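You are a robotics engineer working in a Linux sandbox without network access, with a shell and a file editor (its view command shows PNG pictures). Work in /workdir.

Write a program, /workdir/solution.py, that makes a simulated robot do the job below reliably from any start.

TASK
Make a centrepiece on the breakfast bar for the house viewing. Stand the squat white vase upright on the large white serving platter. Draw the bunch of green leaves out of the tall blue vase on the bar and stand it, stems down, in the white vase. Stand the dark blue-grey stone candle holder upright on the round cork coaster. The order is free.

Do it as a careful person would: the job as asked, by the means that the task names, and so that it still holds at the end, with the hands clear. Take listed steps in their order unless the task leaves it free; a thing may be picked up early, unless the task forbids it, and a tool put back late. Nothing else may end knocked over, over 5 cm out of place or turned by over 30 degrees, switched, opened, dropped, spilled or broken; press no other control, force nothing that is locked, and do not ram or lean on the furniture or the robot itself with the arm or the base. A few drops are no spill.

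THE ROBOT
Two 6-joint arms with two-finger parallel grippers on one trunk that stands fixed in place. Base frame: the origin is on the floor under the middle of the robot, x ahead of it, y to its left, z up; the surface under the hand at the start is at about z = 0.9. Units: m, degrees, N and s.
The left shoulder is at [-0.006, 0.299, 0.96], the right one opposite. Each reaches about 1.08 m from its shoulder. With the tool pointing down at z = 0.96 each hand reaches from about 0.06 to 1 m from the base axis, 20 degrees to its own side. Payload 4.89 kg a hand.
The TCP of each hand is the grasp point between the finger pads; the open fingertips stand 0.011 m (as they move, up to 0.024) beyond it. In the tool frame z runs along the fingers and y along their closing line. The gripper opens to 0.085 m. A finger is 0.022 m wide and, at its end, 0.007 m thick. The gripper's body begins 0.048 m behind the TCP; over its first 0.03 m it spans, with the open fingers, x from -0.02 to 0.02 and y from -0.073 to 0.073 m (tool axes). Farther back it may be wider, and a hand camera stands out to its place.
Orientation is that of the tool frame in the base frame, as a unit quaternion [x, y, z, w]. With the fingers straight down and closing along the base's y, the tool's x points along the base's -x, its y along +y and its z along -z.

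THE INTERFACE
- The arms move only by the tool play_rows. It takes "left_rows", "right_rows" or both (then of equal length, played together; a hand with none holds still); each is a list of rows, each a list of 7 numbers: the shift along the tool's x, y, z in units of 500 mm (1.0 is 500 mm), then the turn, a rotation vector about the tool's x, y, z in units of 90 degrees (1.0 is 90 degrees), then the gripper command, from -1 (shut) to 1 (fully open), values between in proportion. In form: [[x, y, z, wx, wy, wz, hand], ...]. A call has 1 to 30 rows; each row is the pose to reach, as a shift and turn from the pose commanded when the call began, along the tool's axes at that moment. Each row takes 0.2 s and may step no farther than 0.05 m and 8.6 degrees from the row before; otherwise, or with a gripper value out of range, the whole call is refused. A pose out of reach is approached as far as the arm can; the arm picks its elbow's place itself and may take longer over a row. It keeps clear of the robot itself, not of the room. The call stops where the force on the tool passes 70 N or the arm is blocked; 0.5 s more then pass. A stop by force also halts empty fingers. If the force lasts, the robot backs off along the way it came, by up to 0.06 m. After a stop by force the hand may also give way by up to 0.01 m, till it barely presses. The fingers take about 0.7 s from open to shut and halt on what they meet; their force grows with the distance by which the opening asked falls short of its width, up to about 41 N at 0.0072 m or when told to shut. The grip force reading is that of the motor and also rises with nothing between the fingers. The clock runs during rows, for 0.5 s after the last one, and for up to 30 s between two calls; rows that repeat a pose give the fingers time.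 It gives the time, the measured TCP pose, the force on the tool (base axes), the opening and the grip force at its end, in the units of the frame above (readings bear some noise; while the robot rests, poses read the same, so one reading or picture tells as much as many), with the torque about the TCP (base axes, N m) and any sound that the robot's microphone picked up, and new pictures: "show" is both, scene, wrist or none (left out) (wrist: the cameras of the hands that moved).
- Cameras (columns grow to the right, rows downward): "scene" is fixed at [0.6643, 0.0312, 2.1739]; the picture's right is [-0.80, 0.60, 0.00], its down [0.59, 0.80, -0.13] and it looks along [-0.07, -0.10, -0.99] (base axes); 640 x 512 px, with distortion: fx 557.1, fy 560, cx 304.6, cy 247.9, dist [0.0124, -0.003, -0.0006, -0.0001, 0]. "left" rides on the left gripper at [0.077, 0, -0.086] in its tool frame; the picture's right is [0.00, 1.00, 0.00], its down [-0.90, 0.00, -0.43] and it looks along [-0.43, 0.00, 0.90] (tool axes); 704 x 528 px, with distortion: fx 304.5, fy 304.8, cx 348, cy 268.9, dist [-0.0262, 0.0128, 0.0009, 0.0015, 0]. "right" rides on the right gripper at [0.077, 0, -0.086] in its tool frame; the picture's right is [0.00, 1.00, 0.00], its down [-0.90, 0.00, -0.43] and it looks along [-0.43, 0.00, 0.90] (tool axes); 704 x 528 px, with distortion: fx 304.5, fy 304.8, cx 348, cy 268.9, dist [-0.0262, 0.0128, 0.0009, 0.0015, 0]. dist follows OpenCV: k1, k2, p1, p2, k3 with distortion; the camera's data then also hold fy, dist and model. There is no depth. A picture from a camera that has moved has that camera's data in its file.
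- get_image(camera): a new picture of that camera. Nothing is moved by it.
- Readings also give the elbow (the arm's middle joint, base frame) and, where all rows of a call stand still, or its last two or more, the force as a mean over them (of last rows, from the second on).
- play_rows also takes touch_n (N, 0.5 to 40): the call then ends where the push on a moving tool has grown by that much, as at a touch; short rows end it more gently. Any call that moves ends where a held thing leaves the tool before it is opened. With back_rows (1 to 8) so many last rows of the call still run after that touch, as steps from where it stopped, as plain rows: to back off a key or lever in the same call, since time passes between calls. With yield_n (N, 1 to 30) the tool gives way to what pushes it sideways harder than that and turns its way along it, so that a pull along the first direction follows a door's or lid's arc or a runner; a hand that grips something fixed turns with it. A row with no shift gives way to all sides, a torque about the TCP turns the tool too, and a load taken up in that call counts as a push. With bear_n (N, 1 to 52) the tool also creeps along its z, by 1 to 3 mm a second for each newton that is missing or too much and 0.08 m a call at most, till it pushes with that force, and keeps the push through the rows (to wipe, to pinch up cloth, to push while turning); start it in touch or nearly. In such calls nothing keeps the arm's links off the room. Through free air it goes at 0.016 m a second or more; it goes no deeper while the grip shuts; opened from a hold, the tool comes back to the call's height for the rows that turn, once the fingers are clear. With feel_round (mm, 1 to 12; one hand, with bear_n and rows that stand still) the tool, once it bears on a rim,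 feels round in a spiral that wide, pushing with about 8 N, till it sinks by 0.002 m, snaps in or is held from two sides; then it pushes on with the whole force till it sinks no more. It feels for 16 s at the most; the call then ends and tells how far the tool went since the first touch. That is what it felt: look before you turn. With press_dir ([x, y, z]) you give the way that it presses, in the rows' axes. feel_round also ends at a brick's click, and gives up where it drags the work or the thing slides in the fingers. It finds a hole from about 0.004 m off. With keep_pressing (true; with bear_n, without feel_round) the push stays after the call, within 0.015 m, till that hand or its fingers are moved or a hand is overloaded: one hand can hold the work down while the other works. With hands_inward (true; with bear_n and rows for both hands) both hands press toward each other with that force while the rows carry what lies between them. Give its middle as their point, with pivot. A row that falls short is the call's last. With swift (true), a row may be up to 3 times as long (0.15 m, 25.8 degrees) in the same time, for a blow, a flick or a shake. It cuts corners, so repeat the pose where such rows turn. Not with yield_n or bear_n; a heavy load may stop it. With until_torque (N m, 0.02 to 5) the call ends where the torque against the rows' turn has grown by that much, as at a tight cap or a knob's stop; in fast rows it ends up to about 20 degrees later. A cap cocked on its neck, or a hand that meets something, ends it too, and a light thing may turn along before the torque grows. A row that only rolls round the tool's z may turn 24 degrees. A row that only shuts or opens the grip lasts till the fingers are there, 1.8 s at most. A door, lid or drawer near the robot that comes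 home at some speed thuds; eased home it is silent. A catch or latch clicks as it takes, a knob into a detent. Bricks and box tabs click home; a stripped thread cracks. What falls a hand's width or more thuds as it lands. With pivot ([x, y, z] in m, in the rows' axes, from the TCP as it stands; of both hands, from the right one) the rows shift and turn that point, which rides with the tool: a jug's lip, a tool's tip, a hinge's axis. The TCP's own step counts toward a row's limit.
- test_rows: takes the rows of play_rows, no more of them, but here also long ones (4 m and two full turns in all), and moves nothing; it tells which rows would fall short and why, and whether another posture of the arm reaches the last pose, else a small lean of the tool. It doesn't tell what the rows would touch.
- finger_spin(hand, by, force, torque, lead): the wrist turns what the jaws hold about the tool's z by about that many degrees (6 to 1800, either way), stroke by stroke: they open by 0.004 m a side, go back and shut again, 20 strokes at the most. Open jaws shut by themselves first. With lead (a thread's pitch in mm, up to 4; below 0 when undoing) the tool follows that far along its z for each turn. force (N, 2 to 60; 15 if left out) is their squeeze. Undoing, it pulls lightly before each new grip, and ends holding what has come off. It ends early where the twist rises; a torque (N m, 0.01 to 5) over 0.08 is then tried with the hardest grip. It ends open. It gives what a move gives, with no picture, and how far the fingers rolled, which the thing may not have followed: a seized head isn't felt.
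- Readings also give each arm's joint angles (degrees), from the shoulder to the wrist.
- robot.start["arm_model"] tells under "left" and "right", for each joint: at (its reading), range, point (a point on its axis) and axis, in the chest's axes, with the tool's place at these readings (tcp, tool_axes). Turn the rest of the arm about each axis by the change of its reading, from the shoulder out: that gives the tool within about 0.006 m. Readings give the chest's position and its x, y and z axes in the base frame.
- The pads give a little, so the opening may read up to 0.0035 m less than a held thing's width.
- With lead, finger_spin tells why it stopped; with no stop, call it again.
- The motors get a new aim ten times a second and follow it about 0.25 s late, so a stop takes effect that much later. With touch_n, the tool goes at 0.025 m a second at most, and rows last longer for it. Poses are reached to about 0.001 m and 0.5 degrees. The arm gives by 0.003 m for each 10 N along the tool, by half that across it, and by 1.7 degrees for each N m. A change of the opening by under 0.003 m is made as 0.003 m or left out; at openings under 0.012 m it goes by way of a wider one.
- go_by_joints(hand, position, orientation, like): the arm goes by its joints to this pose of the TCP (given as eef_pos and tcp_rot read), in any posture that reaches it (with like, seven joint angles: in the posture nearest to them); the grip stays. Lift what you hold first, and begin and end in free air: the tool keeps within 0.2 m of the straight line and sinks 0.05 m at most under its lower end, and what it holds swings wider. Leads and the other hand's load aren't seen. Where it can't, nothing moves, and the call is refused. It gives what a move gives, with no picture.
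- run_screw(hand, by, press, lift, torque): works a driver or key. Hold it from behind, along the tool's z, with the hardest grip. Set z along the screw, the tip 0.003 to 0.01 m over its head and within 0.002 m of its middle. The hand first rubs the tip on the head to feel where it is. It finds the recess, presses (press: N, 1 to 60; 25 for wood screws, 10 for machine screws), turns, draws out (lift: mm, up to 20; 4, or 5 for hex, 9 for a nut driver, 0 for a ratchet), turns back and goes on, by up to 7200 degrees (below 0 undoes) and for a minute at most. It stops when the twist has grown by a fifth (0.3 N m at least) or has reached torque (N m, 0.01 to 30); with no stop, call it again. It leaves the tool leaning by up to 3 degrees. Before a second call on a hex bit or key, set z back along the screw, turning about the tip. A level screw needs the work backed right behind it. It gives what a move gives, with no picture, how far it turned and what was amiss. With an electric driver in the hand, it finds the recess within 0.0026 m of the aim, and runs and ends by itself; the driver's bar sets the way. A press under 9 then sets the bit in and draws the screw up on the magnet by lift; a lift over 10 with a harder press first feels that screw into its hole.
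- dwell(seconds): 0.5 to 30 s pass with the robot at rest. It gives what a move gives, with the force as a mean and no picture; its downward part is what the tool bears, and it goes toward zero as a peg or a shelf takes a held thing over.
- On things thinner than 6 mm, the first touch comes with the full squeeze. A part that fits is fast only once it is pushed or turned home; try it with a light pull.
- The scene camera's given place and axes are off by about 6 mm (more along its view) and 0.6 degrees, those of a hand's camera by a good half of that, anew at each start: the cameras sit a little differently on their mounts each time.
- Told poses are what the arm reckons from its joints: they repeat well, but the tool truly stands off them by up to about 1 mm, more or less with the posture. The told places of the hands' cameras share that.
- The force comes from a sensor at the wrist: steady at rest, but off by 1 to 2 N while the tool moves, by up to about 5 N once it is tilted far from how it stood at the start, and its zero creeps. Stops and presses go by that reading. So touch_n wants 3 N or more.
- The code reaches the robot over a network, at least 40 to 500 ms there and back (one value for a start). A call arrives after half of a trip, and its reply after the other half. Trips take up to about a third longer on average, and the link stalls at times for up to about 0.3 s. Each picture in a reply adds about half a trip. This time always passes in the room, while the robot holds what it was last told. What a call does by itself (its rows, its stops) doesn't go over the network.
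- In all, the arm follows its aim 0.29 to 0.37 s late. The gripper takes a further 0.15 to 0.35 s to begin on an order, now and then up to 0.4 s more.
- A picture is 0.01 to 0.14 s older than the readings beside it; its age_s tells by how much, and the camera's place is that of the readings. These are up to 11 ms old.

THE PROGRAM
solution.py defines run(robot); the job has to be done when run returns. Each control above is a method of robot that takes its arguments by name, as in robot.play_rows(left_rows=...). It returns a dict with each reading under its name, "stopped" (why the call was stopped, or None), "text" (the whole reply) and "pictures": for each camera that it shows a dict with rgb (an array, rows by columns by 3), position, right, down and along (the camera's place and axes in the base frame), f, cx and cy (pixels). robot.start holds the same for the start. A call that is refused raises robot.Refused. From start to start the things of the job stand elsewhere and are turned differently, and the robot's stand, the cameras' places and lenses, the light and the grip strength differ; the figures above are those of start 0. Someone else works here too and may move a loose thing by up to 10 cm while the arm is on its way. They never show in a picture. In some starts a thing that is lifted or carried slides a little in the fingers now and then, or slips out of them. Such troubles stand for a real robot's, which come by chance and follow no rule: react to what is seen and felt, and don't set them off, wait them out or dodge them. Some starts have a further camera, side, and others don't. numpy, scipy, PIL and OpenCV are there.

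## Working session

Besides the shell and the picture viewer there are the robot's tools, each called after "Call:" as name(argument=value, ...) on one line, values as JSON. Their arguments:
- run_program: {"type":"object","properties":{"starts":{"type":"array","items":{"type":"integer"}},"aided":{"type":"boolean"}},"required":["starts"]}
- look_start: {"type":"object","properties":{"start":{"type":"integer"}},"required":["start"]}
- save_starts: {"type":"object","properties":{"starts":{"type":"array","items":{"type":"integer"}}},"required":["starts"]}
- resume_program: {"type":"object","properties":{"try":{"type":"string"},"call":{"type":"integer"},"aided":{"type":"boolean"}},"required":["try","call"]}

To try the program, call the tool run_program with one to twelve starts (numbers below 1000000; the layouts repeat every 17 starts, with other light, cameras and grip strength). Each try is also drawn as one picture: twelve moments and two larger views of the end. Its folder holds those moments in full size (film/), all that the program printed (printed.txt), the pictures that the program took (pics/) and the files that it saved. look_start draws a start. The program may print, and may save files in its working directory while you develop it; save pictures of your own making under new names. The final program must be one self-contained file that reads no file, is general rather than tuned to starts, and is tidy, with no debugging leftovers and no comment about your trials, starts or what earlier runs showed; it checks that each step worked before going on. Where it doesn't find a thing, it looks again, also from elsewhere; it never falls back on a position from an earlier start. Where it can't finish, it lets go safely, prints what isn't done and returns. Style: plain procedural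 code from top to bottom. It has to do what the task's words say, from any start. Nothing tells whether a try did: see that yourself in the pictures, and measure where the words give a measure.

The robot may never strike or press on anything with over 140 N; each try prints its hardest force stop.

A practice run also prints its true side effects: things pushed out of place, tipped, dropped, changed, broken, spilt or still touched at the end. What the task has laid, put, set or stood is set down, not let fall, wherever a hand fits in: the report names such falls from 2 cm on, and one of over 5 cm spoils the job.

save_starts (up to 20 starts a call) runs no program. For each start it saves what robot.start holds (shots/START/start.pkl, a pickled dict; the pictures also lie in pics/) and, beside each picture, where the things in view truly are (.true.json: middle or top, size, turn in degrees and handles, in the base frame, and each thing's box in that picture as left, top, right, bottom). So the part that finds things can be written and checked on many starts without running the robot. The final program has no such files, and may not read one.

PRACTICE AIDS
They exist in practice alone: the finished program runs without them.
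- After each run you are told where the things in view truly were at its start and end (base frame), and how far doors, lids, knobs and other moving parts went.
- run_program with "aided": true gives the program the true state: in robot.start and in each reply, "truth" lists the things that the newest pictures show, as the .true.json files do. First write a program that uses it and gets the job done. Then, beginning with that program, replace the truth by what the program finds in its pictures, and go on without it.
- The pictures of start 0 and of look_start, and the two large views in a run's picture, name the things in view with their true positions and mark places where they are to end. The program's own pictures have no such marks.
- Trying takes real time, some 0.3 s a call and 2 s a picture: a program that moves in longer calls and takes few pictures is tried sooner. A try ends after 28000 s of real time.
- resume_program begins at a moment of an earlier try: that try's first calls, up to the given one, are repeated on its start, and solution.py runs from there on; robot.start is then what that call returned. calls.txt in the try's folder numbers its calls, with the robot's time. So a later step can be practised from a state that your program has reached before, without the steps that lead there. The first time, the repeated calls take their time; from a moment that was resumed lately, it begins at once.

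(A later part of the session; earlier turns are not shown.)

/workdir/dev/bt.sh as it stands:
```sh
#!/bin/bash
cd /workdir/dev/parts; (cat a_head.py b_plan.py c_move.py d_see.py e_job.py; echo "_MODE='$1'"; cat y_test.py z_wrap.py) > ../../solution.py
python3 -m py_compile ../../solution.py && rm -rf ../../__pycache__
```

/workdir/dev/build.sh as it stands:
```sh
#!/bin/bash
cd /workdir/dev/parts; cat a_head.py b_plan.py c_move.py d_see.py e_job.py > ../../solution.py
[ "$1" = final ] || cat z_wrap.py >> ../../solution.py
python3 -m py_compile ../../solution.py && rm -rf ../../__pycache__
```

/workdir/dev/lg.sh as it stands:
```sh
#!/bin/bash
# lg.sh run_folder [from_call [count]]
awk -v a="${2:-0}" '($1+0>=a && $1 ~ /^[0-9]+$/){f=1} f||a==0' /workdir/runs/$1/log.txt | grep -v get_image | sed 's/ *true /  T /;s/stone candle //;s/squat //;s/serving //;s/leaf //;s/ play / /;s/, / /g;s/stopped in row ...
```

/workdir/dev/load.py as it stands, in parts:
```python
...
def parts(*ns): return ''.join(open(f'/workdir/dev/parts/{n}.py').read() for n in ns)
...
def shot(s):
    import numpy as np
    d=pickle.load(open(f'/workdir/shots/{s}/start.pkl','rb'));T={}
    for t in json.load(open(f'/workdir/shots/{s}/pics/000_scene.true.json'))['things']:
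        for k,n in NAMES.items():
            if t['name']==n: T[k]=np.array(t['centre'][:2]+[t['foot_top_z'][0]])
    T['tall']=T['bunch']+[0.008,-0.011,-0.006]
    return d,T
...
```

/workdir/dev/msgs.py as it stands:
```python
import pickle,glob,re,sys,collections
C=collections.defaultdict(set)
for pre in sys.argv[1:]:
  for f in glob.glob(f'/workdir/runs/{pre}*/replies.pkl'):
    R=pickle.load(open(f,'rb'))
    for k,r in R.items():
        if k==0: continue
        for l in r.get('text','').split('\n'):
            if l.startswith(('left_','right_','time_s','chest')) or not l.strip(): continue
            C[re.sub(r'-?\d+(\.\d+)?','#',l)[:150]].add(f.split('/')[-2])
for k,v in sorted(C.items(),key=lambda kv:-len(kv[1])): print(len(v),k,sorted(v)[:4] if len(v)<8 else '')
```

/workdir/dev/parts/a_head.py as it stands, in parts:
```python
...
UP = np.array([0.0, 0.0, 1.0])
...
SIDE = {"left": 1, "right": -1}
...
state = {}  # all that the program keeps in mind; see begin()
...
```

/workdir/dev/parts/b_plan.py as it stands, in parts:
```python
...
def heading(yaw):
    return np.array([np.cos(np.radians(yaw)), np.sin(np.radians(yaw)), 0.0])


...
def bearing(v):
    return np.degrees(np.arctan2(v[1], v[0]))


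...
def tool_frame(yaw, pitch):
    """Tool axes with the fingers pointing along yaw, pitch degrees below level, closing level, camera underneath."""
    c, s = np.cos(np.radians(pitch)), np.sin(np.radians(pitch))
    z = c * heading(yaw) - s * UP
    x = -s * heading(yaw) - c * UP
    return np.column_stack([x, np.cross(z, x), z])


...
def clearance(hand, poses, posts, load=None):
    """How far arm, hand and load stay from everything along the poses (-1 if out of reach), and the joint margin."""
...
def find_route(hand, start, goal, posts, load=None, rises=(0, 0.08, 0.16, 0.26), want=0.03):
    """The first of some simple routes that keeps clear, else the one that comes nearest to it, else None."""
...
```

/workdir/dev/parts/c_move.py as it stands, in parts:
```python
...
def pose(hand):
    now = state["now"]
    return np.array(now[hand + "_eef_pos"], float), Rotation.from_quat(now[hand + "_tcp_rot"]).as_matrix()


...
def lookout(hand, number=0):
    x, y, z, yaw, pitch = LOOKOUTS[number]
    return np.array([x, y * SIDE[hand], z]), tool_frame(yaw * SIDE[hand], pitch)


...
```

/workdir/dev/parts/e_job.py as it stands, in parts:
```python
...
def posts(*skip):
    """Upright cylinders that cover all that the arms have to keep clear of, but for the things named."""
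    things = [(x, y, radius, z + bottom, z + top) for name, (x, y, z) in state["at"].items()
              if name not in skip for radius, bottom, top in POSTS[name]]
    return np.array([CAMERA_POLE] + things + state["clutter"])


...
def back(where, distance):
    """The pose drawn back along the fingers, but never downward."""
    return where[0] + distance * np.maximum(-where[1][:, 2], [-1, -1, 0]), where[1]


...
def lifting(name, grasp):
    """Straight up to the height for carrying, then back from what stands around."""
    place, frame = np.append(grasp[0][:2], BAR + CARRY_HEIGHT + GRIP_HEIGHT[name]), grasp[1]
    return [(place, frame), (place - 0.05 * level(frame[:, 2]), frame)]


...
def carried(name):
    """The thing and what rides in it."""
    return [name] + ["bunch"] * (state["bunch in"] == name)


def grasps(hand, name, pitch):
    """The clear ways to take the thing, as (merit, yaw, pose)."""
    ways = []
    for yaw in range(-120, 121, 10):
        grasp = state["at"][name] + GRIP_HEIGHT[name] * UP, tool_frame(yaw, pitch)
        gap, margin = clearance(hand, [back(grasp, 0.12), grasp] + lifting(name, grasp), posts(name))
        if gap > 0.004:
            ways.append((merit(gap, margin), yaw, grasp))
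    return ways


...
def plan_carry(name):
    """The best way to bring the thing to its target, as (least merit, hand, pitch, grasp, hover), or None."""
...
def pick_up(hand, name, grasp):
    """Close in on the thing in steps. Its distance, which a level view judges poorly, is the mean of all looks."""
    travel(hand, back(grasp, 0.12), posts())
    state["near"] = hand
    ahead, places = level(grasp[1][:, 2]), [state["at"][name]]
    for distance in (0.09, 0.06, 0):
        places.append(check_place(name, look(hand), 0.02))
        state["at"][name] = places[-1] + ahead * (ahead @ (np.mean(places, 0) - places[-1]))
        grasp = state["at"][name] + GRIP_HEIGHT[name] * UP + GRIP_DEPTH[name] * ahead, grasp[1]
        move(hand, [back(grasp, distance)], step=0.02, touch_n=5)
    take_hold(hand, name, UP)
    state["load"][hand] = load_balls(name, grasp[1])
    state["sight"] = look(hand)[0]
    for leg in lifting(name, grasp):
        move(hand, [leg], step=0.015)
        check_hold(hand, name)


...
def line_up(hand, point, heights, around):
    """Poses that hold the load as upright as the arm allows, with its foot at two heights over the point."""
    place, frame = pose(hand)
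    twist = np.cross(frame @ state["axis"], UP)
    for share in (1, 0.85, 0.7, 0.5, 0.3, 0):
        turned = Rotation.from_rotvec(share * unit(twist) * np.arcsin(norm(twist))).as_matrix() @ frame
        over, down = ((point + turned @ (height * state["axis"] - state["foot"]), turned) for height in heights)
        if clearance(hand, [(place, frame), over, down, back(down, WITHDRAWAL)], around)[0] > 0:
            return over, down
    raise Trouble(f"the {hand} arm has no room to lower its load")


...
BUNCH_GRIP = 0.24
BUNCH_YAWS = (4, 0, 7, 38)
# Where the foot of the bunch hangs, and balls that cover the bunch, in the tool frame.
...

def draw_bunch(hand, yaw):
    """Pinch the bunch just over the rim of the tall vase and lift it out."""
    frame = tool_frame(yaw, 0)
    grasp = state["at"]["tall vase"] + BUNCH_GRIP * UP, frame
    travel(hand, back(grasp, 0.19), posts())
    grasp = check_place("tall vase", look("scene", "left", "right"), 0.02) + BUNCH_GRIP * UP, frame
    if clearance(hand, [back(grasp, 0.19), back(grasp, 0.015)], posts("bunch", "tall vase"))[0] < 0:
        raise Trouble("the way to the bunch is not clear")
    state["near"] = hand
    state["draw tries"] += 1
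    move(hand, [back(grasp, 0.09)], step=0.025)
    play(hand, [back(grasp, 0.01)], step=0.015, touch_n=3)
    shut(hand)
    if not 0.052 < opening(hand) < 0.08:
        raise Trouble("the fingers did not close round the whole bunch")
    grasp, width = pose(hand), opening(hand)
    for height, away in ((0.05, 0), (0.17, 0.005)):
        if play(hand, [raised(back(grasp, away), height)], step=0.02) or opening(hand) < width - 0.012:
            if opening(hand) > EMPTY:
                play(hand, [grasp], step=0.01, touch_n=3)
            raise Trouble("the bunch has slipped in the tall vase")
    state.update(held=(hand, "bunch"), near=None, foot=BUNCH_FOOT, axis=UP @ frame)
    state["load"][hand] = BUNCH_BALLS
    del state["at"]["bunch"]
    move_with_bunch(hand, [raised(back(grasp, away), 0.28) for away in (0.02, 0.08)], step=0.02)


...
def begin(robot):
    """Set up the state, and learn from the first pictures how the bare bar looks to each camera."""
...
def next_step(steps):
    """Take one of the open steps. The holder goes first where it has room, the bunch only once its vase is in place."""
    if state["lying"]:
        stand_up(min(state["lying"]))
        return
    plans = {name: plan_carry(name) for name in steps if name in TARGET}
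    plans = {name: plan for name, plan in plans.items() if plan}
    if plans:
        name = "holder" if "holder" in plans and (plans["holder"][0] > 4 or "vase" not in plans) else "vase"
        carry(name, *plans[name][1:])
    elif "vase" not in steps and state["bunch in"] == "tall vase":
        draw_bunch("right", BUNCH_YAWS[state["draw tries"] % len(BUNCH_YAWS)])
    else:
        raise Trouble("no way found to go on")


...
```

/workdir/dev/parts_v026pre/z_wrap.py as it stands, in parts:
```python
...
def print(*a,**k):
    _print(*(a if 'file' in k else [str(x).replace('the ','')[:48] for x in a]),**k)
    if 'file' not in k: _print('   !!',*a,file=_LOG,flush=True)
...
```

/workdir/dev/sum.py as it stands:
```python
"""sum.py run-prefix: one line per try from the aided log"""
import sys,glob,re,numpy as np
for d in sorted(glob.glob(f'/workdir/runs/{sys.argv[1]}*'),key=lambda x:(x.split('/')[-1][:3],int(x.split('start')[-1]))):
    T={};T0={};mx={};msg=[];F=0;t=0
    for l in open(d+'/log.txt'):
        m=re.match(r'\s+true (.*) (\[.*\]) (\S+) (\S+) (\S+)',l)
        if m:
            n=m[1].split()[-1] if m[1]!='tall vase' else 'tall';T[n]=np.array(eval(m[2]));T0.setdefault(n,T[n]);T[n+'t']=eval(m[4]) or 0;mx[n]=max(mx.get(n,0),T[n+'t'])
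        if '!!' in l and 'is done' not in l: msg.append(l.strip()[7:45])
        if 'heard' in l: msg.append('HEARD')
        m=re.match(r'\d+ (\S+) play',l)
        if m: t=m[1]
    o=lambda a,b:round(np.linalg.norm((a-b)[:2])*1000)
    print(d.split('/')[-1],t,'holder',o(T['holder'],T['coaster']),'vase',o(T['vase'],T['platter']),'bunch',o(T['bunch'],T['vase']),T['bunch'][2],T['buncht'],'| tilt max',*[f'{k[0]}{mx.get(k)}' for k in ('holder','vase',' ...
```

Call:
run_program(starts=[125,40,41,45], aided=true)

```text
start 125: the program ran to its end; ended at 222 s after 119 calls; force stops 0; side effects: none; picture: runs/026_start125/film.png
truly, at the start (base frame, m): stone candle holder middle [0.734, -0.272, 0.962], turned -68.0 degrees; coaster middle [0.498, 0.292, 0.903], turned 25.0 degrees; squat vase middle [0.917, 0.017, 0.988], turned -59.0 degrees; serving platter middle [0.608, -0.055, 0.912], turned 93.0 degrees; leaf bunch middle [0.8, -0.32, 1.092], turned -90.0 degrees
truly, at the end (base frame, m): stone candle holder middle [0.734, -0.272, 0.962], turned -68.0 degrees; coaster middle [0.498, 0.292, 0.903], turned 25.0 degrees; squat vase middle [0.603, -0.051, 0.993], turned -59.0 degrees; serving platter middle [0.608, -0.055, 0.912], turned 93.0 degrees; leaf bunch middle [0.595, -0.041, 1.103], turned -87.0 degrees
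vase has moved by 0.064 m
solution.py:1342: RuntimeWarning: invalid value encountered in arccos
  _hook('check_hold',lambda r,h,n:f"foot {_mm(held_foot(h))} tilt {np.degrees(np.arccos((pose(h)[1]@state['axis'])[2])):.0f} err {_mm(held_foot(h)+pose(h)[1]@state['axis']*(0.062 if n=='holder' else 0.088)-_T[n]) if n in _T else ''}")
TEST bad grip
TEST bad grip
The centrepiece is done.

start 40: the program ran to its end; ended at 212 s after 122 calls; force stops 0; side effects: none; picture: runs/026_start40/film.png
truly, at the start (base frame, m): stone candle holder middle [0.734, -0.272, 0.962], turned -68.0 degrees; coaster middle [0.498, 0.292, 0.903], turned 25.0 degrees; squat vase middle [0.917, 0.017, 0.988], turned -59.0 degrees; serving platter middle [0.608, -0.055, 0.912], turned 93.0 degrees; leaf bunch middle [0.8, -0.32, 1.092], turned -90.0 degrees
truly, at the end (base frame, m): stone candle holder middle [0.734, -0.272, 0.962], turned -68.0 degrees; coaster middle [0.498, 0.292, 0.903], turned 25.0 degrees; squat vase middle [0.606, -0.047, 0.993], turned -55.0 degrees; serving platter middle [0.608, -0.055, 0.912], turned 93.0 degrees; leaf bunch middle [0.799, -0.321, 1.092], turned -89.0 degrees
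TEST bad grip
TEST bad grip
TEST bad grip
no clear route for right hand
no clear route for right hand
no clear route for right hand
no clear route for right hand
no clear route for right hand
no clear route for right hand
no clear route for right hand
no clear route for right hand
Not done, or not seen to be done: leaves in whit

start 41: the program ran to its end; ended at 216 s after 108 calls; force stops 0; side effects: none; picture: runs/026_start41/film.png
truly, at the start (base frame, m): stone candle holder middle [0.684, -0.222, 0.962], turned -68.0 degrees; coaster middle [0.444, 0.603, 0.903], turned -116.0 degrees; squat vase middle [0.849, -0.033, 0.988], turned 58.0 degrees; serving platter middle [0.497, 0.078, 0.912], turned 90.0 degrees; leaf bunch middle [0.75, -0.27, 1.092], turned -90.0 degrees
truly, at the end (base frame, m): stone candle holder middle [0.684, -0.222, 0.962], turned -68.0 degrees; coaster middle [0.444, 0.603, 0.903], turned -116.0 degrees; squat vase middle [0.493, 0.08, 0.993], turned 58.0 degrees; serving platter middle [0.497, 0.078, 0.912], turned 90.0 degrees; leaf bunch middle [0.485, 0.087, 1.104], turned -73.0 degrees
solution.py:1342: RuntimeWarning: invalid value encountered in arccos
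  _hook('check_hold',lambda r,h,n:f"foot {_mm(held_foot(h))} tilt {np.degrees(np.arccos((pose(h)[1]@state['axis'])[2])):.0f} err {_mm(held_foot(h)+pose(h)[1]@state['axis']*(0.062 if n=='holder' else 0.088)-_T[n]) if n in _T else ''}")
TEST bad grip
TEST bad grip
The centrepiece is done.

start 45: the program ran to its end; ended at 198 s after 104 calls; force stops 0; side effects: none; picture: runs/026_start45/film.png
truly, at the start (base frame, m): stone candle holder middle [0.684, -0.322, 0.962], turned -68.0 degrees; coaster middle [0.414, 0.388, 0.903], turned 122.0 degrees; squat vase middle [0.768, -0.24, 0.988], turned -90.0 degrees; serving platter middle [0.699, 0.03, 0.912], turned -169.0 degrees; leaf bunch middle [0.75, -0.37, 1.092], turned -90.0 degrees; white vase top [0.768, -0.24, 0.906], turned -90.0 degrees
truly, at the end (base frame, m): stone candle holder middle [0.684, -0.322, 0.962], turned -68.0 degrees; coaster middle [0.414, 0.388, 0.903], turned 122.0 degrees; squat vase middle [0.693, 0.023, 0.993], turned -90.0 degrees; serving platter middle [0.699, 0.03, 0.912], turned -169.0 degrees; leaf bunch middle [0.687, 0.032, 1.105], turned -84.0 degrees
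TEST bad grip
TEST bad grip
The centrepiece is done.
```

```bash
cd /workdir/dev; python3 sum.py 026 | cut -c1-200; python3 msgs.py 026 | cut -c1-120; grep -h -A3 "TEST bad" ../runs/026_start40/log.txt | grep -v get_image | cut -c1-120 | head -8; grep -h -B3 "TEST bad" ../runs/026_*/log.txt | grep "play right 1 " | cut -c1-120; cat > t44.py <<'E'
import sys; sys.path.insert(0,'/workdir/dev')
from load import *
exec(parts('a_head','b_plan','c_move','d_see','e_job'))
class R: pass
def prepare(*a): pass
for s in (0,1,2,3,6,7,11):
    d,TR=shot(s);TR['tall vase']=TR.pop('tall');R.start=dict(d,pictures=dict.fromkeys(('scene','left','right')));begin(R)
    TR['vase']=TR['platter']+0.005*UP;TR['holder']=TR['coaster']+0.006*UP;state['at']=TR;state['wall corner']=TR['tall vase'][:2]+[0.063,0.168]
    for h in SIDE: p,f=lookout(h);state['now'][h+'_eef_pos']=p;state['now'][h+'_tcp_rot']=Rotation.from_matrix(f).as_quat()
    o=[]
    for yaw in (-10,-5,0,4,7,10,30,38):
        g=TR['tall vase']+BUNCH_GRIP*UP,tool_frame(yaw,0)
        c=clearance('right',[back(g,0.19),back(g,0.015)],posts('bunch','tall vase'))
        o.append(f"{yaw}:{c[0]*1000:.0f}/{c[1]:.0f}{'' if find_route('right',pose('right'),back(g,0.19),posts()) else 'X'}")
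    print(s,TR['tall vase'][:2].round(2),*o)
E
python3 t44.py
```

```text
026_start40 211.6 holder 611 vase 8 bunch 335 1.092 10 | tilt max h0 v2 t1 b10 | moved [' bad grip', ' bad grip', ' bad grip', 'lear route for the right hand', 'lear route for the right hand', 'lear r
026_start41 214.2 holder 859 vase 4 bunch 11 1.104 2 | tilt max h0 v0 t0 b11 | moved [' bad grip', ' bad grip']
026_start45 197.2 holder 760 vase 9 bunch 11 1.105 2 | tilt max h0 v1 t1 b10 | moved [' bad grip', ' bad grip']
026_start125 221.2 holder 611 vase 6 bunch 13 1.103 8 | tilt max h0 v1 t1 b10 | moved ['vase has moved by 0.064 m', ' bad grip', ' bad grip']
4 left joints allow a turn about the tool's z of: [#, #] ['026_start125', '026_start40', '026_start41', '026_start45']
4 right joints allow a turn about the tool's z of: [#, #] ['026_start125', '026_start40', '026_start41', '026_start45']
4 taken ['026_start125', '026_start40', '026_start41', '026_start45']
4 stopped in row # (left hand): the force on the tool changed by as much as was asked; the commanded pose now lies on th
4 stopped in row # (right hand): the force on the tool changed by as much as was asked; the commanded pose now lies on t
   !! TEST bad grip
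48 85.2 play right 2 [0.783, -0.3312, 1.1388] F [-1.1, -1.9, -1.6] w 0.0851 0.1   
      true leaf bunch [0.803, -0.321, 1.092] -92.0 8 0.898
      true tall vase [0.808, -0.33, 1.013] -91.0 0 0.9
--
   !! TEST bad grip
64 116.7 play right 2 [0.7796, -0.3295, 1.1394] F [0.5, -1.0, -1.5] w 0.0851 0.1   
      true leaf bunch [0.801, -0.321, 1.092] -98.0 9 0.897
58 102.7 play right 1 [0.7846, -0.3338, 1.1397] F [-5.0, -2.6, 5.7] w 0.0696 37.5   
74 132.2 play right 1 [0.7809, -0.3327, 1.1396] F [-0.6, -1.9, 5.5] w 0.0693 37.1   
47 82.7 play right 1 [0.7836, -0.3311, 1.1389] F [-6.0, -2.4, -1.0] w 0.0688 32.0   
63 114.2 play right 1 [0.7802, -0.3291, 1.1398] F [-6.2, -2.2, -1.9] w 0.0692 33.4   
79 145.7 play right 1 [0.7819, -0.3314, 1.1398] F [0.0, -1.3, -1.5] w 0.0604 32.4   
47 87.9 play right 1 [0.7312, -0.2845, 1.1397] F [-5.6, -0.7, 0.6] w 0.0671 39.8   
63 119.1 play right 1 [0.7305, -0.2822, 1.14] F [-6.1, -0.4, 1.6] w 0.0697 39.3   
43 78.5 play right 1 [0.7342, -0.3823, 1.14] F [-6.7, -2.9, -1.4] w 0.0698 36.7   
59 108.7 play right 1 [0.7305, -0.3809, 1.1398] F [-3.8, -1.7, -2.0] w 0.0685 37.2   
0 [ 0.76 -0.38] -10:56/17 -5:60/14 0:64/13 4:61/13 7:58/13 10:56/11 30:-1000/-1X 38:-1000/-1X
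1 [ 0.76 -0.33] -10:56/21 -5:60/17 0:64/15 4:61/14 7:58/13 10:56/13 30:39/2 38:-1000/-1X
2 [ 0.81 -0.33] -10:56/28 -5:60/25 0:64/22 4:61/21 7:58/21 10:56/22 30:39/7 38:-1000/-1X
3 [ 0.76 -0.33] -10:56/21 -5:60/17 0:64/15 4:61/14 7:58/13 10:56/13 30:39/2 38:-1000/-1X
6 [ 0.81 -0.33] -10:56/28 -5:60/25 0:64/22 4:61/21 7:58/21 10:56/22 30:39/7 38:-1000/-1X
7 [ 0.76 -0.28] -10:56/25 -5:60/21 0:64/18 4:61/16 7:58/15 10:56/15 30:39/9 38:-1000/-1X
11 [ 0.76 -0.38] -10:56/17 -5:60/14 0:64/13 4:61/13 7:58/13 10:56/11 30:-1000/-1X 38:-1000/-1X
```

```bash
cd /workdir/dev; python3 - <<'E'
p='parts/e_job.py';s=open(p).read()
for a,b in [
('BUNCH_YAWS = (4, 0, 7, 38)','BUNCH_YAWS = (4, 0, 7, -5)'),
('''def draw_bunch(hand, yaw):
    """Pinch the bunch just over the rim of the tall vase and lift it out."""
    frame = tool_frame(yaw, 0)
''','''def draw_bunch(hand):
    """Pinch the bunch just over the rim of the tall vase and lift it out."""
    frame = tool_frame(BUNCH_YAWS[state["draw tries"] % len(BUNCH_YAWS)], 0)
    state["draw tries"] += 1
'''),
('''    state["near"] = hand
    state["draw tries"] += 1
''','''    state["near"] = hand
'''),
('draw_bunch("right", BUNCH_YAWS[state["draw tries"] % len(BUNCH_YAWS)])','draw_bunch("right")')]:
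    assert s.count(a)==1,a;s=s.replace(a,b)
open(p,'w').write(s)
p='parts/z_wrap.py';s=open(p).read()
s=s.replace("np.arccos((pose(h)[1]@state['axis'])[2])","np.arccos(min(1,(pose(h)[1]@state['axis'])[2]))");open(p,'w').write(s)
E
./bt.sh B
```

```text
(no output)
```

Call:
run_program(starts=[0,2,7,11], aided=true)

```text
start 0: the program ran to its end; ended at 126 s after 66 calls; force stops 0; side effects: none; picture: runs/027_start0/film.png
truly, at the start (base frame, m): stone candle holder middle [0.684, -0.322, 0.962], turned -68.0 degrees; coaster middle [0.418, 0.405, 0.903], turned -119.0 degrees; squat vase middle [0.924, -0.093, 0.988], turned 112.0 degrees; serving platter middle [0.677, -0.057, 0.912], turned -94.0 degrees; leaf bunch middle [0.75, -0.37, 1.092], turned -90.0 degrees; tealight middle [0.56, 0.24, 0.908], turned -90.0 degrees
truly, at the end (base frame, m): stone candle holder middle [0.684, -0.322, 0.962], turned -68.0 degrees; coaster middle [0.418, 0.405, 0.903], turned -119.0 degrees; squat vase middle [0.675, -0.054, 0.993], turned 112.0 degrees; serving platter middle [0.677, -0.057, 0.912], turned -94.0 degrees; leaf bunch middle [0.422, -0.314, 0.953], turned 31.0 degrees; white vase top [0.675, -0.054, 0.911], turned 112.0 degrees; tall vase middle [0.758, -0.38, 1.013], turned -91.0 degrees
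TEST give up
TEST give up
Not done, or not seen to be done: leaves in whit

start 2: the program ran to its end; ended at 112 s after 70 calls; force stops 0; side effects: none; picture: runs/027_start2/film.png
truly, at the start (base frame, m): stone candle holder middle [0.734, -0.272, 0.962], turned -68.0 degrees; coaster middle [0.555, 0.416, 0.903], turned 24.0 degrees; squat vase middle [0.771, -0.095, 0.988], turned -40.0 degrees; serving platter middle [0.49, -0.07, 0.912], turned -156.0 degrees; leaf bunch middle [0.8, -0.32, 1.092], turned -90.0 degrees; white vase top [0.771, -0.095, 0.906], turned -40.0 degrees
truly, at the end (base frame, m): stone candle holder middle [0.734, -0.272, 0.962], turned -68.0 degrees; coaster middle [0.555, 0.416, 0.903], turned 24.0 degrees; squat vase middle [0.491, -0.065, 0.993], turned -40.0 degrees; serving platter middle [0.49, -0.07, 0.912], turned -156.0 degrees; leaf bunch middle [0.624, 0.097, 0.953], turned -91.0 degrees; tealight middle [0.61, 0.29, 0.908], turned -90.0 degrees; mug middle [0.77, 0.38, 0.947], turned -120.0 degrees
TEST give up
TEST give up
Not done, or not seen to be done: leaves in whit

start 7: the program ran to its end; ended at 152 s after 71 calls; force stops 0; side effects: none; picture: runs/027_start7/film.png
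truly, at the start (base frame, m): stone candle holder middle [0.684, -0.222, 0.962], turned -68.0 degrees; coaster middle [0.444, 0.603, 0.903], turned -116.0 degrees; squat vase middle [0.849, -0.033, 0.988], turned 58.0 degrees; serving platter middle [0.497, 0.078, 0.912], turned 90.0 degrees; leaf bunch middle [0.75, -0.27, 1.092], turned -90.0 degrees
truly, at the end (base frame, m): stone candle holder middle [0.684, -0.222, 0.962], turned -68.0 degrees; coaster middle [0.444, 0.603, 0.903], turned -116.0 degrees; squat vase middle [0.495, 0.082, 0.993], turned 56.0 degrees; serving platter middle [0.497, 0.078, 0.912], turned 90.0 degrees; leaf bunch middle [0.448, -0.25, 0.953], turned 43.0 degrees; tall vase middle [0.758, -0.281, 1.013], turned -90.0 degrees
TEST give up
TEST give up
Not done, or not seen to be done: leaves in whit

start 11: the program ran to its end; ended at 111 s after 66 calls; force stops 0; side effects: none; picture: runs/027_start11/film.png
truly, at the start (base frame, m): stone candle holder middle [0.684, -0.322, 0.962], turned -68.0 degrees; coaster middle [0.414, 0.388, 0.903], turned 122.0 degrees; squat vase middle [0.768, -0.24, 0.988], turned -90.0 degrees; serving platter middle [0.699, 0.03, 0.912], turned -169.0 degrees; leaf bunch middle [0.75, -0.37, 1.092], turned -90.0 degrees; tealight middle [0.56, 0.24, 0.908], turned -90.0 degrees
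truly, at the end (base frame, m): stone candle holder middle [0.684, -0.322, 0.962], turned -68.0 degrees; coaster middle [0.414, 0.388, 0.903], turned 122.0 degrees; squat vase middle [0.696, 0.027, 0.993], turned -90.0 degrees; serving platter middle [0.699, 0.03, 0.912], turned -169.0 degrees; leaf bunch middle [0.452, -0.353, 0.953], turned 43.0 degrees; white vase top [0.696, 0.027, 0.911], turned -90.0 degrees; tall vase middle [0.758, -0.381, 1.013], turned -90.0 degrees
TEST give up
TEST give up
Not done, or not seen to be done: leaves in whit
```

```bash
cd /workdir/dev; python3 msgs.py 027 | cut -c1-120; ./bt.sh C
```

```text
4 left joints allow a turn about the tool's z of: [#, #] ['027_start0', '027_start11', '027_start2', '027_start7']
4 right joints allow a turn about the tool's z of: [#, #] ['027_start0', '027_start11', '027_start2', '027_start7']
4 taken ['027_start0', '027_start11', '027_start2', '027_start7']
4 stopped in row # (right hand): the force on the tool changed by as much as was asked; the commanded pose now lies on t
3 stopped in row # (left hand): the force on the tool changed by as much as was asked; the commanded pose now lies on th
```

Call:
run_program(starts=[0,2,7,5], aided=true)

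```text
start 0: the program ran to its end; ended at 230 s after 118 calls; force stops 0; side effects: none; picture: runs/028_start0/film.png
truly, at the start (base frame, m): stone candle holder middle [0.684, -0.322, 0.962], turned -68.0 degrees; coaster middle [0.418, 0.405, 0.903], turned -119.0 degrees; squat vase middle [0.924, -0.093, 0.988], turned 112.0 degrees; serving platter middle [0.677, -0.057, 0.912], turned -94.0 degrees; leaf bunch middle [0.75, -0.37, 1.092], turned -90.0 degrees; tealight middle [0.56, 0.24, 0.908], turned -90.0 degrees
truly, at the end (base frame, m): stone candle holder middle [0.684, -0.322, 0.962], turned -68.0 degrees; coaster middle [0.418, 0.405, 0.903], turned -119.0 degrees; squat vase middle [0.649, -0.077, 0.993], turned 112.0 degrees; serving platter middle [0.677, -0.057, 0.912], turned -94.0 degrees; leaf bunch middle [0.647, -0.069, 1.106], turned -97.0 degrees
no way found to go on
no way found to go on
no way found to go on
no way found to go on
no way found to go on
no way found to go on
no way found to go on
no way found to go on
no way found to go on
no way found to go on
Not done, or not seen to be done: white vase on

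start 2: the program ran to its end; ended at 223 s after 128 calls; force stops 0; side effects: none; picture: runs/028_start2/film.png
truly, at the start (base frame, m): stone candle holder middle [0.734, -0.272, 0.962], turned -68.0 degrees; coaster middle [0.555, 0.416, 0.903], turned 24.0 degrees; squat vase middle [0.771, -0.095, 0.988], turned -40.0 degrees; serving platter middle [0.49, -0.07, 0.912], turned -156.0 degrees; leaf bunch middle [0.8, -0.32, 1.092], turned -90.0 degrees; white vase top [0.771, -0.095, 0.906], turned -40.0 degrees
truly, at the end (base frame, m): stone candle holder middle [0.734, -0.272, 0.962], turned -68.0 degrees; coaster middle [0.555, 0.416, 0.903], turned 24.0 degrees; squat vase middle [0.481, -0.101, 0.993], turned -39.0 degrees; serving platter middle [0.49, -0.07, 0.912], turned -156.0 degrees; leaf bunch middle [0.476, -0.091, 1.105], turned -88.0 degrees
vase has moved by 0.056 m
no way found to go on
no way found to go on
no way found to go on
no way found to go on
no way found to go on
no way found to go on
no way found to go on
no way found to go on
no way found to go on
Not done, or not seen to be done: white vase on

start 7: the program ran to its end; ended at 313 s after 140 calls; force stops 0; side effects: none; picture: runs/028_start7/film.png
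truly, at the start (base frame, m): stone candle holder middle [0.684, -0.222, 0.962], turned -68.0 degrees; coaster middle [0.444, 0.603, 0.903], turned -116.0 degrees; squat vase middle [0.849, -0.033, 0.988], turned 58.0 degrees; serving platter middle [0.497, 0.078, 0.912], turned 90.0 degrees; leaf bunch middle [0.75, -0.27, 1.092], turned -90.0 degrees
truly, at the end (base frame, m): stone candle holder middle [0.684, -0.222, 0.962], turned -68.0 degrees; coaster middle [0.444, 0.603, 0.903], turned -116.0 degrees; squat vase middle [0.525, 0.077, 0.993], turned 54.0 degrees; serving platter middle [0.497, 0.078, 0.912], turned 90.0 degrees; leaf bunch middle [0.518, 0.083, 1.105], turned -70.0 degrees
left hand was stopped: stopped in row 5 (left ha
no way found to go on
no way found to go on
no way found to go on
no way found to go on
no way found to go on
no way found to go on
no way found to go on
no way found to go on
no way found to go on
Not done, or not seen to be done: white vase on

start 5: the program ran to its end; ended at 220 s after 122 calls; force stops 0; side effects: none; picture: runs/028_start5/film.png
truly, at the start (base frame, m): stone candle holder middle [0.684, -0.222, 0.962], turned -68.0 degrees; coaster middle [0.374, 0.41, 0.903], turned 97.0 degrees; squat vase middle [0.735, -0.028, 0.988], turned 19.0 degrees; serving platter middle [0.451, -0.007, 0.912], turned 73.0 degrees; leaf bunch middle [0.75, -0.27, 1.092], turned -90.0 degrees
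truly, at the end (base frame, m): stone candle holder middle [0.684, -0.222, 0.962], turned -68.0 degrees; coaster middle [0.374, 0.41, 0.903], turned 97.0 degrees; squat vase middle [0.461, 0.026, 0.993], turned 22.0 degrees; serving platter middle [0.451, -0.007, 0.912], turned 73.0 degrees; leaf bunch middle [0.453, 0.033, 1.105], turned -67.0 degrees
no way found to go on
no way found to go on
no way found to go on
no way found to go on
no way found to go on
no way found to go on
no way found to go on
no way found to go on
no way found to go on
no way found to go on
Not done, or not seen to be done: white vase on
```

```bash
cd /workdir/dev; python3 - <<'E'
p='parts/e_job.py';s=open(p).read()
for a,b in [
('''        gap, margin = clearance(hand, [back(grasp, 0.12), grasp] + lifting(name, grasp), posts(name))
''','''        gap, margin = np.minimum(clearance(hand, [back(grasp, 0.12), grasp], posts(name)),
                                 clearance(hand, [grasp] + lifting(name, grasp), posts(*carried(name))))
''')]:
    assert s.count(a)==1,a;s=s.replace(a,b)
open(p,'w').write(s)
E
cat > t45.py <<'E'
import sys; sys.path.insert(0,'/workdir/dev')
from load import *
exec(parts('a_head','b_plan','c_move','d_see','e_job'))
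class R: pass
def prepare(*a): pass
for s in range(17):
    d,TR=shot(s);TR['tall vase']=TR.pop('tall');R.start=dict(d,pictures=dict.fromkeys(('scene','left','right')));begin(R)
    TR['vase']=TR['platter']+0.005*UP+0.06*heading(s*70);TR['bunch']=TR['vase']+0.006*UP;state['bunch in']='vase';TR['holder']=TR['coaster']+0.006*UP;state['at']=TR;state['wall corner']=TR['tall vase'][:2]+[0.063,0.168]
    for h in SIDE: p,f=lookout(h);state['now'][h+'_eef_pos']=p;state['now'][h+'_tcp_rot']=Rotation.from_matrix(f).as_quat()
    t=time.time();r=plan_carry('vase');print(s,r and (round(r[0],1),r[1],r[2],round(bearing(r[3][1][:,2]))),round(time.time()-t,1))
E
python3 t45.py; ./bt.sh C
```

```text
0 (np.float64(3.5), 'left', 5, -10) 0.8
1 (np.float64(1.6), 'right', 5, 40) 0.8
2 (np.float64(2.5), 'left', 5, -20) 0.8
3 (np.float64(2.7), 'left', 5, -20) 1.0
4 (np.float64(2.1), 'right', 5, 10) 0.9
5 (np.float64(2.9), 'right', 5, 10) 0.9
6 (np.float64(3.5), 'left', 5, -10) 0.8
7 (np.float64(3.5), 'right', 5, 20) 0.8
8 (np.float64(3.5), 'right', 5, 60) 0.9
9 (np.float64(3.0), 'right', 5, 20) 0.9
10 (np.float64(3.3), 'right', 5, 20) 0.9
11 (np.float64(3.5), 'right', 5, 50) 0.9
12 (np.float64(3.5), 'right', 5, 10) 0.9
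13 (np.float64(2.8), 'left', 5, -20) 0.9
14 (np.float64(2.2), 'left', 5, -20) 0.8
15 (np.float64(2.6), 'left', 5, -30) 0.8
16 (np.float64(2.3), 'left', 5, -10) 0.8
```

Call:
run_program(starts=[0,2,7,5], aided=true)

```text
start 0: the program ran to its end; ended at 199 s after 103 calls; force stops 0; side effects: none; picture: runs/029_start0/film.png
truly, at the start (base frame, m): stone candle holder middle [0.684, -0.322, 0.962], turned -68.0 degrees; coaster middle [0.418, 0.405, 0.903], turned -119.0 degrees; squat vase middle [0.924, -0.093, 0.988], turned 112.0 degrees; serving platter middle [0.677, -0.057, 0.912], turned -94.0 degrees; leaf bunch middle [0.75, -0.37, 1.092], turned -90.0 degrees; tealight middle [0.56, 0.24, 0.908], turned -90.0 degrees
truly, at the end (base frame, m): stone candle holder middle [0.684, -0.322, 0.962], turned -68.0 degrees; coaster middle [0.418, 0.405, 0.903], turned -119.0 degrees; squat vase middle [0.679, -0.054, 0.993], turned 111.0 degrees; serving platter middle [0.677, -0.057, 0.912], turned -94.0 degrees; leaf bunch middle [0.677, -0.046, 1.106], turned -98.0 degrees
The centrepiece is done.

start 2: the program ran to its end; ended at 180 s after 107 calls; force stops 0; side effects: none; picture: runs/029_start2/film.png
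truly, at the start (base frame, m): stone candle holder middle [0.734, -0.272, 0.962], turned -68.0 degrees; coaster middle [0.555, 0.416, 0.903], turned 24.0 degrees; squat vase middle [0.771, -0.095, 0.988], turned -40.0 degrees; serving platter middle [0.49, -0.07, 0.912], turned -156.0 degrees; leaf bunch middle [0.8, -0.32, 1.092], turned -90.0 degrees; white vase top [0.771, -0.095, 0.906], turned -40.0 degrees
truly, at the end (base frame, m): stone candle holder middle [0.734, -0.272, 0.962], turned -68.0 degrees; coaster middle [0.555, 0.416, 0.903], turned 24.0 degrees; squat vase middle [0.492, -0.068, 0.993], turned -41.0 degrees; serving platter middle [0.49, -0.07, 0.912], turned -156.0 degrees; leaf bunch middle [0.483, -0.061, 1.104], turned -82.0 degrees
The centrepiece is done.

start 7: the program ran to its end; ended at 297 s after 135 calls; force stops 0; side effects: none; picture: runs/029_start7/film.png
truly, at the start (base frame, m): stone candle holder middle [0.684, -0.222, 0.962], turned -68.0 degrees; coaster middle [0.444, 0.603, 0.903], turned -116.0 degrees; squat vase middle [0.849, -0.033, 0.988], turned 58.0 degrees; serving platter middle [0.497, 0.078, 0.912], turned 90.0 degrees; leaf bunch middle [0.75, -0.27, 1.092], turned -90.0 degrees
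truly, at the end (base frame, m): stone candle holder middle [0.684, -0.222, 0.962], turned -68.0 degrees; coaster middle [0.444, 0.603, 0.903], turned -116.0 degrees; squat vase middle [0.497, 0.078, 0.993], turned 58.0 degrees; serving platter middle [0.497, 0.078, 0.912], turned 90.0 degrees; leaf bunch middle [0.487, 0.085, 1.103], turned -72.0 degrees
left hand was stopped: stopped in row 5 (left ha
The centrepiece is done.

start 5: the program ran to its end; ended at 282 s after 157 calls; force stops 0; side effects: none; picture: runs/029_start5/film.png
truly, at the start (base frame, m): stone candle holder middle [0.684, -0.222, 0.962], turned -68.0 degrees; coaster middle [0.374, 0.41, 0.903], turned 97.0 degrees; squat vase middle [0.735, -0.028, 0.988], turned 19.0 degrees; serving platter middle [0.451, -0.007, 0.912], turned 73.0 degrees; leaf bunch middle [0.75, -0.27, 1.092], turned -90.0 degrees
truly, at the end (base frame, m): stone candle holder middle [0.684, -0.222, 0.962], turned -68.0 degrees; coaster middle [0.374, 0.41, 0.903], turned 97.0 degrees; squat vase middle [0.449, -0.008, 0.993], turned 23.0 degrees; serving platter middle [0.451, -0.007, 0.912], turned 73.0 degrees; leaf bunch middle [0.446, 0.003, 1.104], turned -93.0 degrees
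left hand was stopped: stopped in row 6 (left ha
right arm has no room to lower its load
The centrepiece is done.
```

```bash
cd /workdir/dev; python3 sum.py 029 | cut -c1-260; python3 msgs.py 029 | cut -c1-120
```

```text
029_start0 197.4 holder 774 vase 4 bunch 8 1.106 9 | tilt max h0 v1 t1 b9 | moved 
029_start2 179.3 holder 711 vase 3 bunch 11 1.104 8 | tilt max h0 v1 t1 b10 | moved 
029_start5 280.8 holder 704 vase 2 bunch 11 1.104 9 | tilt max h0 v4 t1 b23 | moved ['left hand was stopped: stopped in row ', 'right arm has no room to lower its loa']
029_start7 294.1 holder 859 vase 0 bunch 12 1.103 9 | tilt max h0 v2 t1 b9 | moved ['left hand was stopped: stopped in row ']
4 left joints allow a turn about the tool's z of: [#, #] ['029_start0', '029_start2', '029_start5', '029_start7']
4 right joints allow a turn about the tool's z of: [#, #] ['029_start0', '029_start2', '029_start5', '029_start7']
4 taken ['029_start0', '029_start2', '029_start5', '029_start7']
4 stopped in row # (right hand): the force on the tool changed by as much as was asked; the commanded pose now lies on t
3 stopped in row # (left hand): the force on the tool changed by as much as was asked; the commanded pose now lies on th
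2 stopped in row # (left hand): the held thing left the tool; the commanded pose is now the measured one ['029_start5', 
```

```bash
cd /workdir/dev; grep -n "no room" ../runs/029_start5/log.txt; W=130 ./lg.sh 029_start5 60 110 | grep -v "# locate\|map_fol\|sight_stem" | head -75
```

```text
187:   !! the right arm has no room to lower its load
61 104.1 left 14 [0.4191 0.3792 1.3801] F [-0.4 -0.1 0.5] w 0.0853 0.0   
62 105.3 right 2 [0.4202 -0.3796 1.3796] F [-0.1 0.2 -0.2] w 0.0853 0.1   
66 116.3 right 12 [0.5712 -0.2956 1.1405] F [-2.2 0.9 0.4] w 0.0853 0.0   
70 119.3 right 7 [0.6714 -0.2863 1.1401] F [-1.8 1.1 0.0] w 0.0853 0.1   
71 123.0 right 8 [0.7354 -0.2817 1.1406] F [-3.4 0.0 0.2] w 0.0853 0.1  touch STOP touch
  T bunch [0.76 -0.271 1.093] -92.0 3 0.905
  T tall vase [0.759 -0.28 1.014] -90.0 1 0.9
72 124.8 right 2 [0.7341 -0.2823 1.1402] F [-4.7 0.6 0.5] w 0.0708 30.0   
  T bunch [0.759 -0.27 1.094] -93.0 5 0.901
73 125.9 right 1 [0.7341 -0.2823 1.1402] F [-4.9 0.6 0.6] w 0.0708 29.7   
74 127.7 right 5 [0.7334 -0.2821 1.1896] F [-8.0 0.9 -3.2] w 0.0708 28.8   
  T bunch [0.757 -0.269 1.143] -93.0 6 0.95
  T tall vase [0.758 -0.281 1.013] -90.0 0 0.9
75 130.3 right 9 [0.7312 -0.2825 1.3109] F [-1.7 1.1 -0.5] w 0.0703 28.8   
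  T bunch [0.755 -0.27 1.265] -93.0 6 1.071
76 132.8 right 8 [0.7134 -0.284 1.42] F [-1.6 0.3 -1.0] w 0.0703 27.9   
  T bunch [0.737 -0.271 1.374] -93.0 6 1.179
77 134.6 right 5 [0.6545 -0.2879 1.4198] F [-1.7 0.1 -0.9] w 0.0703 27.6   
  T bunch [0.678 -0.275 1.374] -93.0 6 1.179
78 135.8 right 2 [0.6546 -0.2879 1.4198] F [-1.4 0.6 -0.7] w 0.0703 27.4   
79 136.9 right 1 [0.6546 -0.2879 1.4198] F [-1.5 0.5 -1.0] w 0.0703 27.5   
80 138.1 left 2 [0.4196 0.3803 1.3801] F [0.0 -0.1 0.3] w 0.0853 0.0   
81 140.9 right 9 [0.5667 -0.1567 1.4048] F [-2.1 0.3 -0.8] w 0.0703 28.2   
  T bunch [0.589 -0.142 1.358] -88.0 6 1.164
82 143.5 right 9 [0.4789 -0.0251 1.3892] F [-1.5 0.1 -1.1] w 0.0703 27.5   
  T bunch [0.499 -0.007 1.343] -82.0 7 1.148
83 145.6 right 3 [0.4796 -0.0252 1.36] F [-1.7 0.4 -0.3] w 0.0672 30.4   
  T bunch [0.497 -0.005 1.315] -83.0 12 1.114
84 150.4 left 19 [0.59 0.102 1.2157] F [1.6 0.4 -0.7] w 0.0853 0.1   
  T bunch [0.496 -0.005 1.315] -83.0 12 1.113
86 154.1 left 13 [0.4016 0.1192 1.2159] F [0.4 0.0 1.4] w 0.0853 0.1   
   # measure_stem foot [464 -7 1134] axis [ 0.202 -0.032  0.979] mouth [484 -25 1081] intool [226 21 -10]
88 158.2 right 6 [0.453 -0.0351 1.3312] F [-2.3 0.3 -0.8] w 0.0632 29.7   
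  T bunch [0.473 -0.018 1.291] -83.0 8 1.098
89 161.8 left 13 [0.5897 0.1013 1.2147] F [0.9 0.3 -0.7] w 0.0853 0.1   
91 165.2 left 12 [0.4019 0.1188 1.2161] F [0.8 0.1 1.7] w 0.0853 0.1   
   # measure_stem foot [453 -30 1106] axis [0.132 0.02  0.991] mouth [484 -25 1081] intool [220 23 -41]
93 167.9 right 4 [0.4701 -0.0323 1.33] F [-2.8 0.3 -1.2] w 0.0632 29.7   
  T bunch [0.492 -0.015 1.291] -83.0 4 1.101
94 171.6 left 13 [0.5899 0.1009 1.2153] F [1.0 0.1 -0.9] w 0.0853 0.1   
  T bunch [0.492 -0.015 1.29] -83.0 4 1.101
  T bunch [0.492 -0.015 1.291] -83.0 4 1.101
96 175.0 left 12 [0.401 0.1187 1.2157] F [0.5 0.7 1.5] w 0.0853 0.2   
  T bunch [0.492 -0.015 1.291] -83.0 5 1.101
   # measure_stem foot [483 -26 1110] axis [0.08  0.012 0.997] mouth [484 -25 1081] intool [215 23 -41]
   !! the right arm has no room to lower its load
98 177.4 right 2 [0.4702 -0.0323 1.3299] F [-2.5 0.3 -0.6] w 0.0632 30.1   
  T bunch [0.492 -0.015 1.29] -83.0 5 1.101
99 178.5 right 1 [0.4702 -0.0323 1.3299] F [-2.7 0.1 -0.7] w 0.0632 29.8   
100 181.3 left 10 [0.4204 0.3798 1.3809] F [-0.3 -0.2 0.5] w 0.0853 0.0   
101 183.1 right 4 [0.4999 -0.0343 1.3536] F [-2.5 0.1 -1.5] w 0.0632 30.0   
  T bunch [0.516 -0.017 1.312] -84.0 12 1.113
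102 185.4 right 4 [0.5297 -0.0366 1.3765] F [-2.3 0.2 -1.1] w 0.0615 31.6   
  T bunch [0.539 -0.021 1.334] -84.0 23 1.133
103 186.8 right 3 [0.5293 -0.037 1.3468] F [-1.7 0.7 -0.5] w 0.0615 31.9   
  T bunch [0.538 -0.021 1.304] -84.0 23 1.103
104 191.1 left 16 [0.5387 0.1293 1.2151] F [1.8 0.2 0.0] w 0.0853 0.0   
  T bunch [0.538 -0.022 1.304] -84.0 23 1.103
106 194.7 left 13 [0.3566 0.0814 1.2153] F [-0.1 0.4 0.7] w 0.0853 0.0   
  T bunch [0.538 -0.021 1.304] -84.0 23 1.103
   # measure_stem foot [472 -34 1132] axis [0.383 0.021 0.923] mouth [484 -26 1080] intool [215 18 -54]
108 197.9 right 6 [0.5029 -0.0308 1.3266] F [-1.9 0.1 -0.4] w 0.0584 30.5   
  T bunch [0.519 -0.02 1.289] -87.0 14 1.086
109 199.3 left 2 [0.3557 0.0819 1.2153] F [-0.3 0.1 1.2] w 0.0853 0.1   
111 202.8 left 12 [0.5381 0.1303 1.2148] F [1.1 -0.4 -0.1] w 0.0853 0.0   
   # measure_stem foot [481 -43 1109] axis [0.235 0.074 0.969] mouth [484 -26 1081] intool [209 3 -65]
113 205.5 right 4 [0.5117 -0.0119 1.3226] F [-2.5 0.1 -0.7] w 0.0584 30.9   
  T bunch [0.527 -0.001 1.285] -87.0 14 1.081
114 206.8 left 2 [0.5417 0.134 1.215] F [1.6 -0.3 0.4] w 0.0853 0.1   
  T bunch [0.527 -0.002 1.285] -87.0 14 1.081
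  T bunch [0.528 -0.002 1.285] -87.0 14 1.081
116 209.9 left 10 [0.4026 0.122 1.2161] F [0.4 0.2 1.0] w 0.0853 0.1   
  T bunch [0.528 -0.002 1.284] -87.0 14 1.081
   # measure_stem foot [489 -24 1105] axis [0.239 0.069 0.969] mouth [484 -25 1080] intool [209 3 -66]
118 212.1 right 1 [0.5129 -0.0113 1.3213] F [-2.5 0.2 -0.5] w 0.0584 30.6   
```

```bash
cd /workdir/dev; python3 - <<'E'
p='parts/e_job.py';s=open(p).read()
a='for share in (1, 0.85, 0.7, 0.5, 0.3, 0):';assert s.count(a)==1
s=s.replace(a,'for share in np.linspace(1, -1, 13):')
open(p,'w').write(s)
E
./build.sh; cp -r parts parts_v030
```

```text
(no output)
```

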